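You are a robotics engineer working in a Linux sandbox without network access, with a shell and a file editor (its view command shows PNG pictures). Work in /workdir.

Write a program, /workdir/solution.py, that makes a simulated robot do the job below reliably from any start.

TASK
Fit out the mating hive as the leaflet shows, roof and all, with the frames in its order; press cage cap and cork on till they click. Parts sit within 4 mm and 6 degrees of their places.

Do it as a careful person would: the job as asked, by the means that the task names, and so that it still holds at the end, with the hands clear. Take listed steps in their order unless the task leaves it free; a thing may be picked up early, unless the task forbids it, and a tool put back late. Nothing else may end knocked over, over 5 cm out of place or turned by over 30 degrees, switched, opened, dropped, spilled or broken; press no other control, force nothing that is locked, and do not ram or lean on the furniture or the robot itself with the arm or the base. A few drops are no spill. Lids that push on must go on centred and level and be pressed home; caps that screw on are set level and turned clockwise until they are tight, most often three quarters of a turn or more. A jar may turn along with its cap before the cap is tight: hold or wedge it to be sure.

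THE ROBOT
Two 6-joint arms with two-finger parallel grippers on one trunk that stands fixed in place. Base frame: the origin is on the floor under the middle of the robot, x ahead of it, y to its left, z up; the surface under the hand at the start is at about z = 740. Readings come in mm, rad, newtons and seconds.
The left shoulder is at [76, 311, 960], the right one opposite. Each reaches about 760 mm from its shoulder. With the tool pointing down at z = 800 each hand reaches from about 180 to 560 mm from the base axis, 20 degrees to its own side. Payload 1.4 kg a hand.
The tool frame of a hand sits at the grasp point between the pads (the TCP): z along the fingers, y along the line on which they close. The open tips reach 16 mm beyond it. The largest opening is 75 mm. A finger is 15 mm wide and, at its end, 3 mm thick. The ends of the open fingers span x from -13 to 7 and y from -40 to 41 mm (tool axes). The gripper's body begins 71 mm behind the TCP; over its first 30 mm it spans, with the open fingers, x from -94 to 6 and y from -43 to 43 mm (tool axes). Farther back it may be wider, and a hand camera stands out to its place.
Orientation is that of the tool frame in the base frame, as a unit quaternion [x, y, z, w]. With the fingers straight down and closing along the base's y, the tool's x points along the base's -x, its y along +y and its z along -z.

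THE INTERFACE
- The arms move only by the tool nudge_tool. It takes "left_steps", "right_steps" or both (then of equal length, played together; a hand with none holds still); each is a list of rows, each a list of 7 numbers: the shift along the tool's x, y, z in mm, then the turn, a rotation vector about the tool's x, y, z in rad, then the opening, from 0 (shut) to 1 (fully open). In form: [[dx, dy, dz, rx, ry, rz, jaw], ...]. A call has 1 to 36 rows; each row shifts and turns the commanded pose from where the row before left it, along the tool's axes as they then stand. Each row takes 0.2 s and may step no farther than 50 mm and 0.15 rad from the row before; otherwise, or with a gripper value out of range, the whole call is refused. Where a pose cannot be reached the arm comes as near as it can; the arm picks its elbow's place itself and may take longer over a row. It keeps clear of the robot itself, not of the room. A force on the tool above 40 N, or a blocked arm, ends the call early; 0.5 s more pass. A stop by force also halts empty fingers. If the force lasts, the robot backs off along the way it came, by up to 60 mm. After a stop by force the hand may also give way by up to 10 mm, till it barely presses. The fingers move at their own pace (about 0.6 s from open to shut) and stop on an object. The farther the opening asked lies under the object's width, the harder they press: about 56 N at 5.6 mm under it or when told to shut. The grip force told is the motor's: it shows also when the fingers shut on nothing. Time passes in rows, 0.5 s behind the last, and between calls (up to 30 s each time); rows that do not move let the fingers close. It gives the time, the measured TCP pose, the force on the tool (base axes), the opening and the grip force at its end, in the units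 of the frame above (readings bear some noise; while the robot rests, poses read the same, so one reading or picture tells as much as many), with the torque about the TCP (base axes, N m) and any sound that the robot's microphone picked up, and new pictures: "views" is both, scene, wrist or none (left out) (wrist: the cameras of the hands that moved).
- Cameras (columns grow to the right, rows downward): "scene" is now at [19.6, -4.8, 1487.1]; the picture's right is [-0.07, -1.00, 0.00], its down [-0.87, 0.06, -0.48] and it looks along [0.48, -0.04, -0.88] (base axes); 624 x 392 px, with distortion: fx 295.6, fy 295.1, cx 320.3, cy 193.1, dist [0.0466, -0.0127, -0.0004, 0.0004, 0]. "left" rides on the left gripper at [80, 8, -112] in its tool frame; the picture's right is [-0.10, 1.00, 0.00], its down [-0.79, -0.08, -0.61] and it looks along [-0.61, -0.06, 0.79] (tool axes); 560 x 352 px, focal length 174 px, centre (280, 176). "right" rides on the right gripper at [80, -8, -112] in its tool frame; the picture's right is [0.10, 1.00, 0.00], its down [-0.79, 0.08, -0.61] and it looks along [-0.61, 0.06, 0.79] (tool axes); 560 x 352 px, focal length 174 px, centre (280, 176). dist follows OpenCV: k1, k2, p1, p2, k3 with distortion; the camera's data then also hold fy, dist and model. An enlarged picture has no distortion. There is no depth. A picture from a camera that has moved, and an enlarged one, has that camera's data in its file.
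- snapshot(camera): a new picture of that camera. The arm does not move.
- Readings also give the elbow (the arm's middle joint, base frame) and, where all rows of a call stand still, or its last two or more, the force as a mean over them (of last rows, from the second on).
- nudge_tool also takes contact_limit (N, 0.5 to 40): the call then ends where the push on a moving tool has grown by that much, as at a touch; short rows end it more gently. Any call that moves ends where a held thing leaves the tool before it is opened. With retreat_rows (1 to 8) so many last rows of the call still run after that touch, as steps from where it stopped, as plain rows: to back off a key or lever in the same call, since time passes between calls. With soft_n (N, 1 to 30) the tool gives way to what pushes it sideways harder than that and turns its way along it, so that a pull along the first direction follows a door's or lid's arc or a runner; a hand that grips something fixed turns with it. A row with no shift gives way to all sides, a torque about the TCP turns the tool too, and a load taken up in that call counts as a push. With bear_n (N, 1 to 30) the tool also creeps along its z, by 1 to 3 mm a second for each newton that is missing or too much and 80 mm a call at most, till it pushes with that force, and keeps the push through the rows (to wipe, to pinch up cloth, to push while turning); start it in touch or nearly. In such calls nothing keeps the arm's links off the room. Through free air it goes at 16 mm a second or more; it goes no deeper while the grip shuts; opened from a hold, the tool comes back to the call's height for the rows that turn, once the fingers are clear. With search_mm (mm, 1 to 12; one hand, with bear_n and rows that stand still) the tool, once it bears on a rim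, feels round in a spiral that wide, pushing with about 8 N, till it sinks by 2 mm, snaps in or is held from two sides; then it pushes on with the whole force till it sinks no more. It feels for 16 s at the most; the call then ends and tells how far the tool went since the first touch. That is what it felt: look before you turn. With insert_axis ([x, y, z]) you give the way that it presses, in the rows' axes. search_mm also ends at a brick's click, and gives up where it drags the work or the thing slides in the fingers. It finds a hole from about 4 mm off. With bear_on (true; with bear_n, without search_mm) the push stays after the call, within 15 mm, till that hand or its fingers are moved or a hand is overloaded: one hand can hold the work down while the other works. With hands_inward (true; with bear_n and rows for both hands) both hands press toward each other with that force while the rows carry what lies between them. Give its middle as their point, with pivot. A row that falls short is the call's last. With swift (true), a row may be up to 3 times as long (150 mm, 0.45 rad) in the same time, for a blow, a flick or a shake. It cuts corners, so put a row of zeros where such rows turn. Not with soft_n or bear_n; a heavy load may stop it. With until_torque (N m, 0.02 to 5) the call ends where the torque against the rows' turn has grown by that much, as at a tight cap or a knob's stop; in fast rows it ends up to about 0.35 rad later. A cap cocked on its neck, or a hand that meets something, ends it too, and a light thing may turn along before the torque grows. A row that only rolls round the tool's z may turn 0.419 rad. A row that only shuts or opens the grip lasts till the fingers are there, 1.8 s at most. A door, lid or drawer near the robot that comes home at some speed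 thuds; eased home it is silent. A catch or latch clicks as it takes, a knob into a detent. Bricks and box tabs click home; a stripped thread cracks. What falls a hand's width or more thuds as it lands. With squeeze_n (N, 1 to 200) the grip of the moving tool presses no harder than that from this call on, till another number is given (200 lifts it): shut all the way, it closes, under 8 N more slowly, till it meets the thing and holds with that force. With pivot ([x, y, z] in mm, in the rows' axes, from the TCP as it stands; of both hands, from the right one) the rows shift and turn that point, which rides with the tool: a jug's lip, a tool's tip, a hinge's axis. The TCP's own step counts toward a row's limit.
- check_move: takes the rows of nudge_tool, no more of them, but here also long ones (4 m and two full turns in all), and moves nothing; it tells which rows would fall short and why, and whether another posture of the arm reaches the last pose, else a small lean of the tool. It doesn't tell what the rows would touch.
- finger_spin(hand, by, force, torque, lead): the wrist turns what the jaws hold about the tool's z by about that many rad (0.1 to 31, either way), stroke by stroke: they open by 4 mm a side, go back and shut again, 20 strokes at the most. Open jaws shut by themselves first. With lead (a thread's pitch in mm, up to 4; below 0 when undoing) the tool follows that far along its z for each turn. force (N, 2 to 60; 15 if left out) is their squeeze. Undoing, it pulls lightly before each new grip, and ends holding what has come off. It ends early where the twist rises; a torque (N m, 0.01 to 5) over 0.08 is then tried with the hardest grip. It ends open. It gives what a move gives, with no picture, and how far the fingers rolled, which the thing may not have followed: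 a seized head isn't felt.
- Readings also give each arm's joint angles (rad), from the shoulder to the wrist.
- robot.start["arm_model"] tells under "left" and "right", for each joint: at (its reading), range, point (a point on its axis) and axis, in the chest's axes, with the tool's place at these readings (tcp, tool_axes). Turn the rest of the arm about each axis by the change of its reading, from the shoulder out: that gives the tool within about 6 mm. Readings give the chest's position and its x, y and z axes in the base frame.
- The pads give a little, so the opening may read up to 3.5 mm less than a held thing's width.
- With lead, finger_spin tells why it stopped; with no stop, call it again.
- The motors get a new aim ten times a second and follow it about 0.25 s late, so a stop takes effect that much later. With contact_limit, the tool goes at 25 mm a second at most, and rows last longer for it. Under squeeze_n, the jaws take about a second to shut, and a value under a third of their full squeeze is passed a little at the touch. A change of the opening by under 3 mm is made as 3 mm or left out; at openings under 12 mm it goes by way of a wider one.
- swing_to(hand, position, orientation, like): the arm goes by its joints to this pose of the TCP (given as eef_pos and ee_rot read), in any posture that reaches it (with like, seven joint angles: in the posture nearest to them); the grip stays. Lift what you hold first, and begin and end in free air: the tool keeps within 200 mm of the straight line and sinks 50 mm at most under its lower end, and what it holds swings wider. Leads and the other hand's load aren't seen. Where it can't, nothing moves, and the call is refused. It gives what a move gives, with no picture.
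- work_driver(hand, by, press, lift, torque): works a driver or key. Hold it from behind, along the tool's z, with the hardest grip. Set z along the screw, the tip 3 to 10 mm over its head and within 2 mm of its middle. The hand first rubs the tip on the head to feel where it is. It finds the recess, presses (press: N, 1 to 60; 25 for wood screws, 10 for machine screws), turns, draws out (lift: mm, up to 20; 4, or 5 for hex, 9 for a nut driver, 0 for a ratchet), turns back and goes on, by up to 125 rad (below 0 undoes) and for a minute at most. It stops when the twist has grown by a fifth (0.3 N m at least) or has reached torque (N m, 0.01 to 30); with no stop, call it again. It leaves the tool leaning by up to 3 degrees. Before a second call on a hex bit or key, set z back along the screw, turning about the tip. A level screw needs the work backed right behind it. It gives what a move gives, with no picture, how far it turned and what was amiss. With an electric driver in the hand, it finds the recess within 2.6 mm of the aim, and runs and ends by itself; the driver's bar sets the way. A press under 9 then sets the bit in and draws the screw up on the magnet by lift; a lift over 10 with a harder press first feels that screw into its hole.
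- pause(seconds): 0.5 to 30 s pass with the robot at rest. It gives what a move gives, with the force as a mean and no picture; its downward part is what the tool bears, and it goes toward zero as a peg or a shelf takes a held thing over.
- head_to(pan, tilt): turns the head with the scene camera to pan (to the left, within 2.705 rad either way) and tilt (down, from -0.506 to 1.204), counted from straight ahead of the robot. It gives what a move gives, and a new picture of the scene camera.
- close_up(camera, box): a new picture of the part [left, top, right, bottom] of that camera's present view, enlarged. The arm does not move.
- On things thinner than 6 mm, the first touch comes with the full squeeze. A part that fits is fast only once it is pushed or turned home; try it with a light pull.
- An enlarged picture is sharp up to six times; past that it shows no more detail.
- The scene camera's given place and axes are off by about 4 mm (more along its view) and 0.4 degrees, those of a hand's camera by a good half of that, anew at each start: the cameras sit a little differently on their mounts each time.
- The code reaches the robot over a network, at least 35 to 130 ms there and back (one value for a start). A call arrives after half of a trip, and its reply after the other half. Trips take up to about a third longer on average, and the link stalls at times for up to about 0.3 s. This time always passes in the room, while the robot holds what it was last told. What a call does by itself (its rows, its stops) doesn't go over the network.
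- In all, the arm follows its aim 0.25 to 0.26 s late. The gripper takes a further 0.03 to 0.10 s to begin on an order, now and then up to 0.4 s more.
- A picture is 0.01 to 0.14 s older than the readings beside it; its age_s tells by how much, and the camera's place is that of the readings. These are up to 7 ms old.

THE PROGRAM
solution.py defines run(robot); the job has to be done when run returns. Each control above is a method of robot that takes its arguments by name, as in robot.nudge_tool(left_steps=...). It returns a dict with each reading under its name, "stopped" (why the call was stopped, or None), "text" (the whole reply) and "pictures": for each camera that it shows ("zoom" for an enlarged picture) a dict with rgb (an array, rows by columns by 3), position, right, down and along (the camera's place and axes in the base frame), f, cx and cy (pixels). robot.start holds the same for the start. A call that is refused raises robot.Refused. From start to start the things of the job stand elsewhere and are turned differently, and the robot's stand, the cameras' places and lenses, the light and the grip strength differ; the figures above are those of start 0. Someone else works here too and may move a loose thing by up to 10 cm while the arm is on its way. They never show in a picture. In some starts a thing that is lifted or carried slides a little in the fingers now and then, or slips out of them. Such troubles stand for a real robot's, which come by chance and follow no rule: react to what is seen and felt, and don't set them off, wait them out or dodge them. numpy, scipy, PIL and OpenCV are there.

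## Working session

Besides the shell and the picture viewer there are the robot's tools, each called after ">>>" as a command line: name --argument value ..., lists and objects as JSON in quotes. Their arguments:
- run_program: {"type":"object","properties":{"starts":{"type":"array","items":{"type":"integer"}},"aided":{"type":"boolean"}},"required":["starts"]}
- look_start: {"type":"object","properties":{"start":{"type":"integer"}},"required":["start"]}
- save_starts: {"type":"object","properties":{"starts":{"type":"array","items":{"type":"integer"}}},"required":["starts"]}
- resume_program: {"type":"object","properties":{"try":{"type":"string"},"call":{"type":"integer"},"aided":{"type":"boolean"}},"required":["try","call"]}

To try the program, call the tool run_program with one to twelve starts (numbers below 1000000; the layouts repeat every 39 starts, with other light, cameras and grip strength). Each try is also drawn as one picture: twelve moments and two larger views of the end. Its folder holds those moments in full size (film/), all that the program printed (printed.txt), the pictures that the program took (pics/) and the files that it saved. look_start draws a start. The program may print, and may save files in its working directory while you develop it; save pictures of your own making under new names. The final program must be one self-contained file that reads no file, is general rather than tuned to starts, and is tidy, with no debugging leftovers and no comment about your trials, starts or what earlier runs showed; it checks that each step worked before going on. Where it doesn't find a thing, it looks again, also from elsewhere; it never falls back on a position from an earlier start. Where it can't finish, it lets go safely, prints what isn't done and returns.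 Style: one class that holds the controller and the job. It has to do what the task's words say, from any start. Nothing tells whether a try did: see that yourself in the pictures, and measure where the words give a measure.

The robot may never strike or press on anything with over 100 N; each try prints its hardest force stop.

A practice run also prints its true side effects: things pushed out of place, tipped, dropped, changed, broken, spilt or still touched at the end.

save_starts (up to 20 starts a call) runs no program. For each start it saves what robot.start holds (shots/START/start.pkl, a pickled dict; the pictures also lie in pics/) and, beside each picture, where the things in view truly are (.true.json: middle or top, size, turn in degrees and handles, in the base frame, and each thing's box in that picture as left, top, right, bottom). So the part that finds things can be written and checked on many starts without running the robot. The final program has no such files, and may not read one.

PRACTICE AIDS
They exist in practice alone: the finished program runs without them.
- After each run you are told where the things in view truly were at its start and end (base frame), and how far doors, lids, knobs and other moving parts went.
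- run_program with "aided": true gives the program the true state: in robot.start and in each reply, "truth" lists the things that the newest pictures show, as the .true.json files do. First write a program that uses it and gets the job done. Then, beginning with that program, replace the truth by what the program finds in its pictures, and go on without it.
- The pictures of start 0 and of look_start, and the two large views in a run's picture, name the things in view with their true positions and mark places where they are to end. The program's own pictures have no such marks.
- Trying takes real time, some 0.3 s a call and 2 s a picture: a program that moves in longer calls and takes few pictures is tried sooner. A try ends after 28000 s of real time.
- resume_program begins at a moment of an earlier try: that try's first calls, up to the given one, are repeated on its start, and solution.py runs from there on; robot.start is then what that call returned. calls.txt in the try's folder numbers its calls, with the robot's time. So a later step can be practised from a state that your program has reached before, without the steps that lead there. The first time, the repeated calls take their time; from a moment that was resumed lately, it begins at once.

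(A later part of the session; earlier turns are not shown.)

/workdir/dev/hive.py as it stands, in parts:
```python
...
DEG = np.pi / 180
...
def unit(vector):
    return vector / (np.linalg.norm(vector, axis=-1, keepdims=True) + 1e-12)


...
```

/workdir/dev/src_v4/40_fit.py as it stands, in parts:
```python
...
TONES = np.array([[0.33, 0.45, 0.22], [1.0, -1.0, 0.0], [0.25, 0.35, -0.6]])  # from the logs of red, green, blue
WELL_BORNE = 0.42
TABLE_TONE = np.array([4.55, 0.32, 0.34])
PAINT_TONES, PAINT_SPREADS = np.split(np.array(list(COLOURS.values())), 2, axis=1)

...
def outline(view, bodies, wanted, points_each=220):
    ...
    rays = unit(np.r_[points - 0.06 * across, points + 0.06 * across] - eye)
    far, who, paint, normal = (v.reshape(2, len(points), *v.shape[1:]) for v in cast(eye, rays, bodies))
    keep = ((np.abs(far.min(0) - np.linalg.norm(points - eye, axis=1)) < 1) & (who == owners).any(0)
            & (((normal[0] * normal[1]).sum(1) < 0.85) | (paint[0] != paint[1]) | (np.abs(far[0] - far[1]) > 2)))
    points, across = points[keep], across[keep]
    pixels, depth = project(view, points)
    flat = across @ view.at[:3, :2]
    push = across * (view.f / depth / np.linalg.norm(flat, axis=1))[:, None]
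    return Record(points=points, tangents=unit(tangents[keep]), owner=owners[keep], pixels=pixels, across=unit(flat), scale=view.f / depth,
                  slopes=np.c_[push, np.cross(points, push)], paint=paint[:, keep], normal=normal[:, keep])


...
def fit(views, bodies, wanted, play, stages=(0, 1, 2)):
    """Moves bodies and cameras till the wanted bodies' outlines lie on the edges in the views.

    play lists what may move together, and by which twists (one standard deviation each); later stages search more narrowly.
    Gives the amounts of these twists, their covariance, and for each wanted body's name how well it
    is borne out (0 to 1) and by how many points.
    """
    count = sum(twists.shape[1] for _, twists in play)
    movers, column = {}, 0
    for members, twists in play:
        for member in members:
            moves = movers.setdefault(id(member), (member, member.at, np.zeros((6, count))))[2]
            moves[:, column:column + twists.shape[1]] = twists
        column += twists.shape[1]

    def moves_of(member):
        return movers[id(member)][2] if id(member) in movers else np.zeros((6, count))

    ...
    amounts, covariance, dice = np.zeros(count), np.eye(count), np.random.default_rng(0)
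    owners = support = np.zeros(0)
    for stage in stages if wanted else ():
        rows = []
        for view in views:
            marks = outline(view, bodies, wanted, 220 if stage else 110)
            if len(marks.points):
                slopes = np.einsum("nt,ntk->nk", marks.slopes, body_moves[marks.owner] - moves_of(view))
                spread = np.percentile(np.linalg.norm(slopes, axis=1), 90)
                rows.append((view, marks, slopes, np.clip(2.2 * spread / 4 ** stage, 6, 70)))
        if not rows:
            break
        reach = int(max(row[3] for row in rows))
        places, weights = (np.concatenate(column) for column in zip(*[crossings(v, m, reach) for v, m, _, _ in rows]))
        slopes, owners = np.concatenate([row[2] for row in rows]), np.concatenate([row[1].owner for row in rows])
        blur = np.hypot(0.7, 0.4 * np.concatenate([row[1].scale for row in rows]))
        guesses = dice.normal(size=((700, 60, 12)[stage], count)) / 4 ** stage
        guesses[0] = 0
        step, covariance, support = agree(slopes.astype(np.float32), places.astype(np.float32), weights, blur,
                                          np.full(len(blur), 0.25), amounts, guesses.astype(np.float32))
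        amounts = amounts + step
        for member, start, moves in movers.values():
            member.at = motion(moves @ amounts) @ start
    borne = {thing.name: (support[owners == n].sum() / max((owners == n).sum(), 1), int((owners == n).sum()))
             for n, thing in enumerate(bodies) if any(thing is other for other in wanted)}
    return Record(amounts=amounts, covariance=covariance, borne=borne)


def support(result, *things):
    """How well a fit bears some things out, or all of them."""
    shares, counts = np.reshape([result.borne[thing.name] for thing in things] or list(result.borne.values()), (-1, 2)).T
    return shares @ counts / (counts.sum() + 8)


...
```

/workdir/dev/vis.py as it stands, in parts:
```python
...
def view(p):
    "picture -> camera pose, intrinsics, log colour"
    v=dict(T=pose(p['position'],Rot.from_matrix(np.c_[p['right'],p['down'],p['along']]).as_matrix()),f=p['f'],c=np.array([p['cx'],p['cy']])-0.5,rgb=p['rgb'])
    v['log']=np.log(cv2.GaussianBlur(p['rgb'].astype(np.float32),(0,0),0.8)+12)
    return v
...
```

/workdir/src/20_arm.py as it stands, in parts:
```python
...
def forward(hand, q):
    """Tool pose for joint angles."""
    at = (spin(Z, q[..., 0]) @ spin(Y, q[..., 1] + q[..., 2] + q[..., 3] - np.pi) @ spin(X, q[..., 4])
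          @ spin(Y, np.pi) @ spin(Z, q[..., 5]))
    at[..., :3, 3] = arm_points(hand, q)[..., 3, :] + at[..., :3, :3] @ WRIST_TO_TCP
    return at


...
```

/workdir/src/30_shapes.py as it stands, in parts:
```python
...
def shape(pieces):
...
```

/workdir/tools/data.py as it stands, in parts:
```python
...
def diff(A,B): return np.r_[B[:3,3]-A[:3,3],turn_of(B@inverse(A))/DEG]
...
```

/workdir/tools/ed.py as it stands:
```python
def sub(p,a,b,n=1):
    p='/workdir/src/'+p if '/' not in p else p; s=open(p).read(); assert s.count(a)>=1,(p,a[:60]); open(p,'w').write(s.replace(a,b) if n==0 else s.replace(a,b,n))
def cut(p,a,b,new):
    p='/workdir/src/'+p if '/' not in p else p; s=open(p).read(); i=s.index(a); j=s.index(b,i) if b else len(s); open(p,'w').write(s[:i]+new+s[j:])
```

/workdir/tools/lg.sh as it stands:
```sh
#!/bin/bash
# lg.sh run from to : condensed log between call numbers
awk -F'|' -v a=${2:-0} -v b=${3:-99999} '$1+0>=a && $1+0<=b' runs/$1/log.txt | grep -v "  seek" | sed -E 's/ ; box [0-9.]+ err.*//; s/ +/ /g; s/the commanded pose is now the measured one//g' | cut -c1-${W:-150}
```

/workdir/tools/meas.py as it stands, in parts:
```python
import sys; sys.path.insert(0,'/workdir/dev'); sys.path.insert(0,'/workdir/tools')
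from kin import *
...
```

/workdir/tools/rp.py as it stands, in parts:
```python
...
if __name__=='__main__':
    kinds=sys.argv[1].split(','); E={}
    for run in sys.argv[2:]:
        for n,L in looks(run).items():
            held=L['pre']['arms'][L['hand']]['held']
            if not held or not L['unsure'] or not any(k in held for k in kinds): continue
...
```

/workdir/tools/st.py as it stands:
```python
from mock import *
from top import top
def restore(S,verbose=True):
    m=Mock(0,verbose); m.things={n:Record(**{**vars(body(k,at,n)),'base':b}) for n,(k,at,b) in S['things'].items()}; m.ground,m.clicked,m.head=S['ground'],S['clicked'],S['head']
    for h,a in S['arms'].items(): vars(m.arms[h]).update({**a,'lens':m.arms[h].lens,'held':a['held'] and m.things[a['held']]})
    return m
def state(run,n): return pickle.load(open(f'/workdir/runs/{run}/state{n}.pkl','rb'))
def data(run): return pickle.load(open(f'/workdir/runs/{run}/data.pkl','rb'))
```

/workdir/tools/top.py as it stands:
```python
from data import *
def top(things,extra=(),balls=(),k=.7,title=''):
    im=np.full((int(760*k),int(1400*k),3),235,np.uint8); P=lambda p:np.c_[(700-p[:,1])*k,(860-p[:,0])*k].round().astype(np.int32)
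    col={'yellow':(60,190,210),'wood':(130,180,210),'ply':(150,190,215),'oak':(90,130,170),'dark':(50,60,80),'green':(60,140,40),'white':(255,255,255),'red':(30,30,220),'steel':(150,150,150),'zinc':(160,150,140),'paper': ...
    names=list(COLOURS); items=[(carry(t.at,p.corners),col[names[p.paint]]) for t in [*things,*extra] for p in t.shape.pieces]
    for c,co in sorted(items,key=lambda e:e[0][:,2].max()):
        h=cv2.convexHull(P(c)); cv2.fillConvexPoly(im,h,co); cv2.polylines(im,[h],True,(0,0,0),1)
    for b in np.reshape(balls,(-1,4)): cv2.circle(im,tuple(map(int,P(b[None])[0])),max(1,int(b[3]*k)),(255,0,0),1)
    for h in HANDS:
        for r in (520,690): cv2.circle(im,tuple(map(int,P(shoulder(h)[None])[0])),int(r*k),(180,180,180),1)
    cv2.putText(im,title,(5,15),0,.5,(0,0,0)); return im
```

```bash
cd /workdir; python3 - <<'E'
import sys; sys.path[:0]=['/workdir/tools','/workdir']
from ed import *
sub('40_fit.py','''    return Record(points=points, tangents=unit(tangents[keep]), owner=owners[keep], pixels=pixels, across=unit(flat), scale=view.f / depth,
                  slopes=np.c_[push, np.cross(points, push)], paint=paint[:, keep], normal=normal[:, keep])''',
'''    return Record(points=points, tangents=unit(tangents[keep]), owner=owners[keep], pixels=pixels, across=unit(flat),
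                  scale=view.f / depth, slopes=np.c_[push, np.cross(points, push)], paint=paint[:, keep],
                  normal=normal[:, keep], outward=np.diff(1.0 * (who != owners), axis=0)[0, keep])''')
sub('40_fit.py','''    play lists what may move together, and by which twists (one standard deviation each); later stages search more narrowly.
    Gives the amounts of these twists, their covariance, and for each wanted body's name how well it
    is borne out (0 to 1) and by how many points.
    """
    count = sum(twists.shape[1] for _, twists in play)
''','''    play lists what may move together, and by which twists (one standard deviation each); later stages search
    more narrowly. Each body may also look a little fatter or thinner than its shape. Gives the amounts of the
    twists, their covariance, and for each wanted body's name how well it is borne out (0 to 1) and by how many points.
    """
    numbers = [number for number, thing in enumerate(bodies) if any(thing is other for other in wanted)]
    count = sum(twists.shape[1] for _, twists in play) + len(numbers)
''')
sub('40_fit.py','''                spread = np.percentile''','''                slopes[:, column:] = (SWELLING * marks.outward * marks.scale)[:, None] * np.equal.outer(marks.owner, numbers)
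                spread = np.percentile''')
sub('40_fit.py','''        blur = np.hypot(0.7''','''        places -= slopes[:, column:] @ amounts[column:, None]
        blur = np.hypot(0.7''')
sub('40_fit.py','''    borne = {thing.name: (support[owners == n].sum() / max((owners == n).sum(), 1), int((owners == n).sum()))
             for n, thing in enumerate(bodies) if any(thing is other for other in wanted)}
    return Record(amounts=amounts, covariance=covariance, borne=borne)''','''    borne = {bodies[n].name: (support[owners == n].sum() / max((owners == n).sum(), 1), int((owners == n).sum())) for n in numbers}
    return Record(amounts=amounts, covariance=covariance, borne=borne)''')
sub('40_fit.py','WELL_BORNE = 0.42\n','WELL_BORNE = 0.42\nSWELLING = 0.4\n')
sub('/workdir/tools/rp.py',"            held=L['pre']['arms'][L['hand']]['held']","            held=L['hand'] and L['pre']['arms'][L['hand']]['held']")
sub('/workdir/tools/rp.py',"    kinds=sys.argv[1]","    hive.SWELLING=float(os.environ.get('SW',hive.SWELLING)); kinds=sys.argv[1]")
E
grep -n "amounts\|covariance" src/*.py | grep -v 40_fit | cut -c1-160; python3 build.py; cd tools; export OMP_NUM_THREADS=1
for sw in 0 0.4; do (SW=$sw python3 rp.py cap,cork,guard,cage,landing,float 027_start2 027_start7 027_start29 026_start19 026_start25 026_start29 > /tmp/rp$sw.txt 2>&1 &) ; done; sleep 200; paste /tmp/rp0.txt <(cut -d')' -f2- /tmp/rp0.4.txt) | sed 's/  */ /g; s/start//; s/sup[^]]*]//g' | cut -c1-200
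```

```text
src/72_look.py:101:            arm.error = arm.error + errors @ result.amounts[:6]
src/72_look.py:102:            arm.doubt = arm.doubt - 0.9 * errors @ (np.eye(6) - result.covariance[:6, :6]) @ errors.T
('027_2', 'landing board') 5 mean [-0.5 -0.3 -1. 0.1] rms xy 0.7 z 1.0 tilt 0.4 	 5 mean [-0.5 -0.3 -1. 0.1] rms xy 0.8 z 1.1 tilt 0.5 
('027_2', 'guard') 4 mean [-0.5 0.1 3.3 0.2] rms xy 0.7 z 3.3 tilt 0.4 	 4 mean [-0.5 0.2 3.6 0.3] rms xy 0.7 z 3.7 tilt 0.4 
('027_2', 'float') 3 mean [ 0.2 -0.4 -1.6 -0.3] rms xy 0.6 z 1.7 tilt 0.5 	 3 mean [-0.5 -0.7 -0.4 0.1] rms xy 1.0 z 0.5 tilt 0.2 
('027_2', 'cage') 3 mean [ 1.7 -0.7 0.5 -0.3] rms xy 1.9 z 0.6 tilt 0.5 	 3 mean [ 1.4 -0.6 0.7 -0.2] rms xy 1.6 z 0.8 tilt 0.4 
('027_2', 'cork') 3 mean [ 0.2 -0.4 0.5 1.7] rms xy 0.8 z 0.6 tilt 5.5 	 3 mean [ 0.1 -0.4 0.4 -1.4] rms xy 0.6 z 0.8 tilt 4.1 
('027_2', 'cap') 10 mean [ 1. 2.1 -0.6 -5.8] rms xy 3.0 z 4.4 tilt 11.1 	 10 mean [ 0.8 1.8 -0.4 -6. ] rms xy 2.6 z 4.1 tilt 11.0 
('027_7', 'landing board') 73 mean [-0.2 1.2 1.3 -1.1] rms xy 1.4 z 1.7 tilt 2.7 	 73 mean [-0.4 1. 0.9 -0.9] rms xy 1.5 z 1.6 tilt 1.9 
('027_7', 'guard') 4 mean [-1.6 0.3 4.4 1.3] rms xy 2.0 z 4.5 tilt 2.0 	 4 mean [-1.3 0. 3.1 1.2] rms xy 1.8 z 3.3 tilt 1.8 
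('027_7', 'float') 8 mean [ 0.3 -0.5 -0. 0.2] rms xy 0.8 z 1.0 tilt 0.9 	 8 mean [-0.4 0.1 -0.3 -0.2] rms xy 0.9 z 2.8 tilt 0.9 
('027_7', 'cage') 4 mean [1.2 0.5 1.2 0.1] rms xy 1.4 z 1.5 tilt 0.2 	 4 mean [1. 0.6 1.4 0. ] rms xy 1.2 z 1.6 tilt 0.1 
('027_7', 'cork') 3 mean [-1.3 1. 1. -0.4] rms xy 1.7 z 1.2 tilt 2.5 	 3 mean [-0.6 0.5 0.1 -0.3] rms xy 0.8 z 0.5 tilt 2.4 
('027_7', 'cap') 4 mean [ 1.2 0.9 -1.4 0.3] rms xy 1.5 z 1.5 tilt 0.6 	 4 mean [ 0.4 0.4 -0.4 0.5] rms xy 0.6 z 0.6 tilt 0.8 
('027_29', 'landing board') 3 mean [-0.1 1.3 -0.8 -0.2] rms xy 1.4 z 1.0 tilt 0.6 	 3 mean [-0. 1.3 -0.8 -0.2] rms xy 1.4 z 1.0 tilt 0.6 
('027_29', 'guard') 4 mean [-1.7 -0.8 5.2 0.2] rms xy 2.1 z 5.3 tilt 0.5 	 4 mean [-1.8 -0.7 4.9 0.2] rms xy 2.1 z 5.0 tilt 0.3 
('026_19', 'landing board') 9 mean [-0.7 2.8 -0.6 0.1] rms xy 3.2 z 1.0 tilt 0.4 	 9 mean [-0.6 2.8 -0.5 0.1] rms xy 3.1 z 0.8 tilt 0.4 
('026_19', 'guard') 4 mean [4.5 1. 6.7 6.8] rms xy 5.8 z 7.2 tilt 7.7 	 4 mean [4.7 1. 6.6 7. ] rms xy 5.7 z 7.2 tilt 8.0 
('026_25', 'landing board') 5 mean [-1.5 1.7 -0.8 0.1] rms xy 2.8 z 0.9 tilt 0.3 	 5 mean [-1.7 2.2 -0.7 0.1] rms xy 3.2 z 0.8 tilt 0.2 
('026_25', 'guard') 4 mean [-0.5 1. 0.4 -0.2] rms xy 1.3 z 0.9 tilt 0.3 	 4 mean [ 0.2 1. -0.4 -0.1] rms xy 1.2 z 1.0 tilt 0.2 
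('026_25', 'float') 4 mean [-0.5 -0.2 0.8 0.7] rms xy 1.2 z 1.0 tilt 1.2 	 4 mean [ 0.8 -1.8 4.5 1. ] rms xy 2.0 z 4.9 tilt 1.2 
('026_25', 'cage') 3 mean [-0.9 1.5 1.5 0.3] rms xy 2.3 z 1.6 tilt 0.6 	 3 mean [-0.7 1.1 1.4 0.4] rms xy 2.1 z 1.5 tilt 0.6 
('026_25', 'cork') 3 mean [-0.4 0.2 -0.3 2.9] rms xy 1.4 z 1.2 tilt 3.4 	 3 mean [-2.2 -1. 2. 2.5] rms xy 2.5 z 2.0 tilt 2.9 
('026_25', 'cap') 8 mean [ 1.1 -0.2 -1.4 -0.5] rms xy 2.8 z 1.8 tilt 3.3 	 8 mean [ 1.3 -0.5 -1.5 -0.2] rms xy 2.8 z 1.7 tilt 2.6 
('026_29', 'landing board') 2 mean [-1.2 2. -0.4 0.2] rms xy 2.4 z 0.4 tilt 0.3 	 2 mean [-1.1 1.7 -0.5 0.2] rms xy 2.1 z 0.5 tilt 0.3 
('026_29', 'guard') 10 mean [-1.3 0.7 0.9 -0.3] rms xy 2.2 z 1.2 tilt 0.6 	 10 mean [-0.8 0.7 0.4 -0.2] rms xy 2.0 z 1.1 tilt 0.5 
('026_29', 'float') 4 mean [ 0.3 -1. 0.5 0.7] rms xy 1.3 z 1.5 tilt 1.2 	 4 mean [ 0.3 -1.1 0.4 0.8] rms xy 1.4 z 1.4 tilt 1.3 
```

```bash
cd /workdir; grep -n "^def \|^[A-Z_]* *[=,]" src/50_find.py | cut -c1-150; awk '/^def visible/,/^def find_table/' src/50_find.py | head -75
```

```text
3:TABLE_AREA, FAR_SIDE = ((520, 0), (350, 620)), ((900, 0), (220, 400))  # the middle and half the size of where things lie
4:TABLE_HALF = np.array([363, 658, 0])
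5:HANGING = TABLE + 10  # the foot of what hangs in the rack
6:FAIR, SURE = 0.3, 0.52  # credits of a find
9:def colour_odds(tone, paint, side):
19:def faces(view, bodies, thing, count):
31:def balanced(values, groups):
38:def proof(views, bodies, thing):
58:def uncovered(view, known, above):
74:def resized(view, factor):
80:def evened(view, known):
92:def unexpected(view, known):
101:def heights_at(places, known):
107:def landing_heights(kind, known, near, reach):
123:def clues(view, known, top, spots, fallen):
136:def candidates(view, known, kind, rests, near, reach, fallen):
200:def fits_in(kind, at, known, overlap):
207:def pattern(kind, rest, azimuth, elevation):
218:def mismatch(kind, first, second):
224:def on_table(thing, shift, turn):
229:def in_the_air(thing, shift, turn):
234:def tried(views, known, kind, at, play, turn):
242:def search(views, known, kind, rests, near, reach, fallen=False):
257:def best_of(finds):
261:def credit(shown):
265:def find(views, known, kind):
279:def find_table(view):
292:def visible(view, bodies, points):
297:def sharpness(view, bodies, points):
302:def choose_viewpoint(arm, points, needs, obstacles, dice):
def visible(view, bodies, points):
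    offsets = points - view.at[:3, 3]
    return in_sight(view, points) & (cast(view.at[:3, 3], unit(offsets), bodies)[0] > np.linalg.norm(offsets, axis=1) - 1)


def sharpness(view, bodies, points):
    """How well (0 to 1) a view would show small things at some points."""
    return visible(view, bodies, points) * (1.3 * view.f / np.linalg.norm(points - view.at[:3, 3], axis=1)).clip(max=1)


def choose_viewpoint(arm, points, needs, obstacles, dice):
    """The tool pose from which a hand's camera shows the neediest points best, and its merit."""
    tips = dice.uniform((220, -600, 850), (660, 600, 1020), (4000, 3))
    azimuths = np.arctan2(*(tips - shoulder(arm.hand)).T[1::-1])
    tools = (pose(tips) @ spin(Z, azimuths) @ spin(Y, np.pi - dice.uniform(-0.3, 0.8, len(tips)))
             @ spin(Z, dice.uniform(-1.6, 1.6, len(tips))))
    tools = tools[solve(arm.hand, tools)[1] > 0.25][:600]
    hands = carry_balls(tools, hand_balls(arm.hand, arm.opening))
    balls = np.concatenate([hands, arm_balls(arm.hand, solve(arm.hand, tools)[0])[:, 3:]], 1)
    clear = np.flatnonzero((gaps(balls, obstacles, 50.0).min(1) > 45) & (off_robot(balls) > 25))
    views = [Record(**{**vars(arm.lens), "at": tools[k] @ arm.mount, "blind": hands[k, :2 * len(FINGER)]}) for k in clear]
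    likely = np.argsort([-needs @ sharpness(view, [], points) for view in views])[:60]
    merit, best = max((needs @ sharpness(views[k], obstacles, points), k) for k in likely)
    return Record(arm=arm, tool=tools[clear[best]], merit=merit)
```

```bash
cd /workdir/tools; export OMP_NUM_THREADS=1; ls ../runs/027_start2/state* | tr '\n' ' '; W=170 ; cd ..; tools/lg.sh 027_start7 1488 1568 | grep -E "feed|press"; tools/lg.sh 027_start2 881 921 | grep -E "feed|press";  cd tools; python3 - <<'E'
from st import *
L={l[0]:l for l in data('027_start2')['log']}
for n in range(1025,1045):
    l=L[n]; aim,q,op,held,sag,slack,f,t=l[2]['right']; print(n,l[1],(q/DEG).round(0),((aim-q)/DEG).round(1),forward('right',q)[:3,3].round(),op,held,np.round(f) if f is not None else '')
E
```

```text
../runs/027_start2/state0.pkl ../runs/027_start2/state111.pkl ../runs/027_start2/state140.pkl ../runs/027_start2/state155.pkl ../runs/027_start2/state171.pkl ../runs/027_start2/state194.pkl ../runs/027_start2/state250.pkl ../runs/027_start2/state276.pkl ../runs/027_start2/state289.pkl ../runs/027_start2/state29.pkl ../runs/027_start2/state300.pkl ../runs/027_start2/state341.pkl ../runs/027_start2/state397.pkl ../runs/027_start2/state50.pkl ../runs/027_start2/state525.pkl ../runs/027_start2/state590.pkl ../runs/027_start2/state666.pkl ../runs/027_start2/state727.pkl ../runs/027_start2/state75.pkl ../runs/027_start2/state771.pkl ../runs/027_start2/state777.pkl ../runs/027_start2/state813.pkl ../runs/027_start2/state845.pkl ../runs/027_start2/state85.pkl ../runs/027_start2/state881.pkl ../runs/027_start2/state921.pkl ../runs/027_start2/state99.pkl 1518|1738 feed True [-0.2 0 3.5 -0.5 0.8 0] [4 3 7]
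1522|1743 press [-1.2 0.8 -3.7 -0.2 0.1 0.2] [0 1 20] heard: snap
1559|1780 feed True [-0.4 0.3 1.2 -0.1 1.2 -0.1] [-6 -4 2]
1563|1785 press [0.2 -0.1 -3.4 -0.2 0.3 0.1] [-4 -2 20] heard: snap
912|1276 feed True [0.9 0.9 4.6 0.5 0.2 0.2] [-11 -3 2]
916|1280 press [-1.6 0.5 -5.3 -0.3 1.2 -0.4] [-3 -2 22] heard: snap
1025 close_up [ 39.  62.  21.  87.   0. -31.] [-0.   0.1 -0.2  0.1  0.4 -0.9] [460. -11. 931.] 16.8 cap 
1026 nudge_tool [ 39.  62.  24.  87.  -0. -32.] [-0.   1.3 -2.8  0.7  0.4 -1. ] [456. -14. 920.] 16.8 cap [-7. -5. -3.]
1027 nudge_tool [ 38.  62.  23.  87.   0. -32.] [ 0.1  0.6 -2.7  0.7  0.1  0.9] [459. -13. 925.] 16.8 cap [-0.  0. -0.]
1028 nudge_tool [ 39.  62.  23.  86.  -0. -31.] [-0.   0.2 -2.4  1.   0.2  0.8] [457. -13. 921.] 16.8 cap [ 2.  1. -1.]
1029 nudge_tool [ 38.  62.  20.  87.   0. -31.] [ 0.1 -0.1 -0.1  0.3  0.  -0.6] [463. -10. 934.] 16.8 cap [4. 2. 1.]
1030 nudge_tool [ 38.  62.  22.  87.   0. -31.] [ 0.1  1.6 -1.8  0.4  0.1  1. ] [459. -12. 927.] 16.8 cap [4. 2. 3.]
1031 nudge_tool [ 39.  64.  24.  86.  -2. -31.] [-0.   9.6 -4.6  1.4 -0.   0.5] [455. -13. 900.] 16.8 cap [-8. -6. 14.]
1032 nudge_tool [ 40.  67.  21.  88.  -5. -31.] [-0.7 15.2 -1.4 -0.9  1.7  0.3] [454. -16. 890.] 16.8 cap [-10.  -5.  32.]
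1033 nudge_tool [ 40.  65.  22.  87.  -5. -31.] [-1.6 22.  -2.6  0.   4.5 -0.9] [456. -15. 902.] 16.8 cap [-7. -7.  0.]
1034 swing_to [ 40.  65.  22.  87.  -5. -31.] [-1.6 21.9 -2.1 -0.2  4.5 -0.9] [456. -14. 903.] 16.8 cap [3. 3. 0.]
1035 swing_to [ 40.  65.  22.  88.  -5. -31.] [ 0.  -0.6  0.7 -0.5  0.1  0. ] [456. -15. 903.] 16.8 cap [-1. -1. -1.]
1036 swing_to [ 40.  65.  22.  88.  -5. -31.] [ 0.  -0.5  0.2 -0.4  0.1  0. ] [456. -15. 903.] 16.8 cap [-1. -0. -1.]
1037 swing_to [ 40.  65.  22.  88.  -5. -31.] [ 0.  -0.5  0.2 -0.3  0.1  0. ] [456. -15. 903.] 16.8 cap [-1.  0. -1.]
1038 swing_to [ 40.  65.  22.  88.  -5. -31.] [ 0.  -0.5  0.2 -0.3  0.1  0. ] [456. -15. 903.] 16.8 cap [-0. -2. -1.]
1039 swing_to [ 40.  65.  22.  88.  -5. -31.] [ 0.  -0.5  0.2 -0.3  0.1  0. ] [456. -15. 903.] 16.8 cap [0. 0. 0.]
1040 swing_to [ 40.  65.  22.  88.  -5. -31.] [ 0.  -0.5  0.2 -0.3  0.1  0. ] [456. -15. 903.] 16.8 cap [-2.  0. -0.]
1041 swing_to [ 40.  65.  22.  88.  -5. -31.] [ 0.  -0.5  0.2 -0.3  0.1  0. ] [456. -15. 903.] 16.8 cap [-1. -0. -0.]
1042 swing_to [ 40.  65.  22.  88.  -5. -31.] [ 0.  -0.5  0.2 -0.3  0.1  0. ] [456. -15. 903.] 16.8 cap [-1. -0. -1.]
1043 swing_to [ 40.  65.  22.  88.  -5. -31.] [ 0.  -0.5  0.2 -0.3  0.1  0. ] [456. -15. 903.] 16.8 cap [-1.  0. -1.]
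1044 swing_to [ 40.  65.  22.  88.  -5. -31.] [ 0.  -0.5  0.2 -0.3  0.1  0. ] [456. -15. 903.] 16.8 cap [-1. -1. -1.]
```

```bash
cd /workdir && wc -l src/* && cat src/10_geometry.py src/20_arm.py
```

```text
    95 src/10_geometry.py
    91 src/20_arm.py
   184 src/30_shapes.py
    51 src/35_steps.py
   255 src/40_fit.py
   315 src/50_find.py
   317 src/60_plan.py
   256 src/62_slide.py
   133 src/68_control.py
   156 src/70_robot.py
   138 src/72_look.py
   117 src/73_survey.py
   136 src/75_handle.py
    38 src/77_slide.py
   171 src/78_job.py
    65 src/79_run.py
  2518 total
"""Fits out a mating hive with two arms.

Every part is known by its shape. The cameras find the shapes, a planner picks grasps and paths
that keep clear of them, and each step is checked in pictures before the next one begins.
Lengths are in mm, angles in rad, poses are 4x4 matrices (often stacked).
"""
from functools import cache, partial
from itertools import product
from types import SimpleNamespace as Record

import cv2
import numpy as np
from scipy.linalg import expm
from scipy.sparse import csr_matrix
from scipy.sparse.csgraph import dijkstra
from scipy.spatial import ConvexHull
from scipy.spatial.transform import Rotation

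X, Y, Z = np.eye(3)
DEG = np.pi / 180
TABLE = 740.0


# ---------------------------------------------------------------- poses

def pose(place=(0, 0, 0), turn=(0, 0, 0)):
    """Pose from a position and a rotation vector."""
    place, turn = np.broadcast_arrays(np.asarray(place, float), np.asarray(turn, float))
    out = np.zeros(place.shape[:-1] + (4, 4))
    out[..., :3, :3] = Rotation.from_rotvec(turn.reshape(-1, 3).copy()).as_matrix().reshape(place.shape + (3,))
    out[..., :3, 3] = place
    out[..., 3, 3] = 1
    return out


def spin(axis, angle):
    return pose(turn=np.multiply.outer(angle, axis))


def frame_of(place, y_axis, z_axis):
    """Pose from its position and two of its axes."""
    z_axis = unit(z_axis)
    x_axis = unit(np.cross(y_axis, z_axis))
    out = pose(place)
    out[:3, :3] = np.c_[x_axis, np.cross(z_axis, x_axis), z_axis]
    return out


def unit(vector):
    return vector / (np.linalg.norm(vector, axis=-1, keepdims=True) + 1e-12)


def inverse(at):
    return np.linalg.inv(at)


def carry(at, points):
    """Points given in a frame, as seen from outside it."""
    return np.asarray(points) @ np.swapaxes(at[..., :3, :3], -1, -2) + (
        at[..., None, :3, 3] if np.ndim(points) > 1 else at[..., :3, 3])


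def turn_of(at):
    return Rotation.from_matrix(at[..., :3, :3]).as_rotvec()


def heading(at):
    return np.arctan2(at[..., 1, 0], at[..., 0, 0])


def wrap(angle):
    return (angle + np.pi) % (2 * np.pi) - np.pi


def between(start, end, share):
    """Poses part of the way from one pose to another."""
    share = np.asarray(share)[..., None]
    out = start @ pose(turn=share * turn_of(inverse(start) @ end))
    out[..., :3, 3] = start[:3, 3] + share * (end[:3, 3] - start[:3, 3])
    return out


def freedoms(at, spreads):
    """Twists (base axes, as columns) for shifts along and turns about a frame's axes, each of its spread."""
    axes = at[:3, :3]
    twists = np.block([[axes, np.cross(at[:3, 3], axes.T).T], [np.zeros((3, 3)), axes]]) * spreads
    return twists[:, np.asarray(spreads) > 0]


def motion(twist):
    rate = np.zeros((4, 4))
    rate[:3, :3], rate[:3, 3] = np.cross(twist[3:], np.eye(3)).T, twist[:3]
    return expm(rate)


# ---------------------------------------------------------------- the arms

SIDE = {"left": 1, "right": -1}
OTHER = {"left": "right", "right": "left"}
UPPER_ARM, FOREARM, WRIST_LINK, ELBOW_CRANK = 264.0, 252.25, 74.0, 0.24
WRIST_TO_TCP = np.array([44, 0, 166.3])
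JOINT_LOW = np.array([-2.5, -1.536, 0.035, -1.536, -1.536, -2.059])
JOINT_HIGH = np.array([2.5, 2.059, 3.054, 1.536, 1.536, 2.059])
FULL_OPENING = 75.0


def shoulder(hand):
    return np.array([60, 300 * SIDE[hand], 960.0])


def arm_points(hand, q):
    """Shoulder, elbow and the two wrist joints for joint angles (yaw, shoulder, elbow, pitch, lean, roll)."""
    upper = np.pi / 2 - q[..., 1]
    slopes = np.stack([0 * upper, upper, upper + ELBOW_CRANK - q[..., 2], upper - q[..., 2] - q[..., 3]], -1)
    lengths = np.array([20, UPPER_ARM, FOREARM, WRIST_LINK])
    out, up = np.cumsum(lengths * np.cos(slopes), -1), np.cumsum(lengths * np.sin(slopes), -1)
    return shoulder(hand) + np.stack([out * np.cos(q[..., :1]), out * np.sin(q[..., :1]), up], -1)


def forward(hand, q):
    """Tool pose for joint angles."""
    at = (spin(Z, q[..., 0]) @ spin(Y, q[..., 1] + q[..., 2] + q[..., 3] - np.pi) @ spin(X, q[..., 4])
          @ spin(Y, np.pi) @ spin(Z, q[..., 5]))
    at[..., :3, 3] = arm_points(hand, q)[..., 3, :] + at[..., :3, :3] @ WRIST_TO_TCP
    return at


def solve(hand, at):
    """Joint angles for a tool pose, and the room (rad) they leave to the nearest limit; below 0 if out of reach."""
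    axes = at[..., :3, :3]
    wrist = at[..., :3, 3] - axes @ WRIST_TO_TCP - shoulder(hand)
    yaw = np.arctan2(wrist[..., 1], wrist[..., 0])
    cos, sin = np.cos(yaw)[..., None], np.sin(yaw)[..., None]
    ahead, aside = cos * axes[..., 0, :] + sin * axes[..., 1, :], cos * axes[..., 1, :] - sin * axes[..., 0, :]
    slope = np.arctan2(axes[..., 2, 2], ahead[..., 2])
    out = np.hypot(wrist[..., 0], wrist[..., 1]) - 20 - WRIST_LINK * np.cos(slope)
    up = wrist[..., 2] - WRIST_LINK * np.sin(slope)
    stretch = (out ** 2 + up ** 2 - UPPER_ARM ** 2 - FOREARM ** 2) / (2 * UPPER_ARM * FOREARM)
    bend = np.arccos(stretch.clip(-1, 1))
    upper = np.arctan2(up, out) + np.arctan2(FOREARM * np.sin(bend), UPPER_ARM + FOREARM * np.cos(bend))
    q = np.stack([yaw, np.pi / 2 - upper, bend + ELBOW_CRANK, wrap(upper - bend - ELBOW_CRANK - slope),
                  np.arcsin(aside[..., 2].clip(-1, 1)), np.arctan2(aside[..., 0], aside[..., 1])], -1)
    return q, np.minimum(np.minimum(q - JOINT_LOW, JOINT_HIGH - q).min(-1), 1.2 * (1 - stretch))


def joint_twists(hand, q):
    """The twist (base axes, as columns) that each joint gives the tool."""
    at, (base, elbow, pitch, wrist) = forward(hand, q), arm_points(hand, q)
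    aside = np.array([-np.sin(q[0]), np.cos(q[0]), 0])
    axes = np.array([Z, aside, aside, aside, np.cross(aside, unit(pitch - wrist)), at[:3, 2]])
    return np.c_[np.cross([shoulder(hand), base, elbow, pitch, wrist, wrist], axes), axes].T


FINGER = [(x, z, radius) for z, radius, xs in (
    (14.5, 1.5, (4.5, 0, -4.5)), (7, 2, (4, -4, -13)), (-1, 2.7, (3.5, -5, -14, -22)), (-10, 4.2, (2, -9, -20, -30)),
    (-21, 6.8, (0, -13, -26, -39)), (-33, 9.5, (-3, -20, -37, -54)), (-48, 12, (-5, -24, -44, -64, -84))) for x in xs]
HAND = np.array([(x, side * radius, z, radius) for x, z, radius in FINGER for side in (1, -1)]
                + [(x, y, -69, 14) for x in (-6, -31, -57, -82) for y in (-30, 0, 30)]
                + [(-44, 0, z, 32) for z in (-100, -135, -166)] + [(x, 0, -117, 9) for x in (0, 20, 40, 60)]
                + [(-82, 0, -92, 16), (81, 8, -116, 18)], float)
PARTING = np.outer(np.r_[[0.5, -0.5] * len(FINGER), np.zeros(len(HAND) - 2 * len(FINGER))], [0, 1, 0, 0])


def hand_balls(hand, opening):
    """Balls (x, y, z, radius; tool axes) that fill the fingers, the gripper's body and its camera."""
    return (HAND + np.multiply.outer(opening, PARTING)) * [1, SIDE[hand], 1, 1]


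def arm_balls(hand, q):
    """Balls (base frame) that fill the links from the shoulder to the wrist, and the motor that stands out there."""
    points = arm_points(hand, q)
    aside = np.stack([-np.sin(q[..., 0]), np.cos(q[..., 0]), 0 * q[..., 0]], -1)
    motor = points[..., 3, :] + 68 * np.cross(aside, unit(points[..., 2, :] - points[..., 3, :]))
    points = np.concatenate([points, motor[..., None, :]], -2)
    along = [(0, 0.3, 42), (0, 0.55, 42), (0, 0.8, 42), (0, 1, 48), (1, 0.2, 45), (1, 0.4, 42), (1, 0.6, 40),
             (1, 0.8, 38), (1, 1, 42), (2, 0.6, 38), (3, 0.5, 36), (3, 1, 38)]
    link, share, radius = (np.array(column) for column in zip(*along))
    middle = points[..., link, :] + share[:, None] * (points[..., link + 1, :] - points[..., link, :])
    return np.concatenate([middle, np.broadcast_to(radius[:, None], middle.shape[:-1] + (1,))], -1)


def carry_balls(at, balls):
    middle = carry(at, balls[..., :3])
    return np.concatenate([middle, np.broadcast_to(balls[..., 3:], middle.shape[:-1] + (1,))], -1)
```

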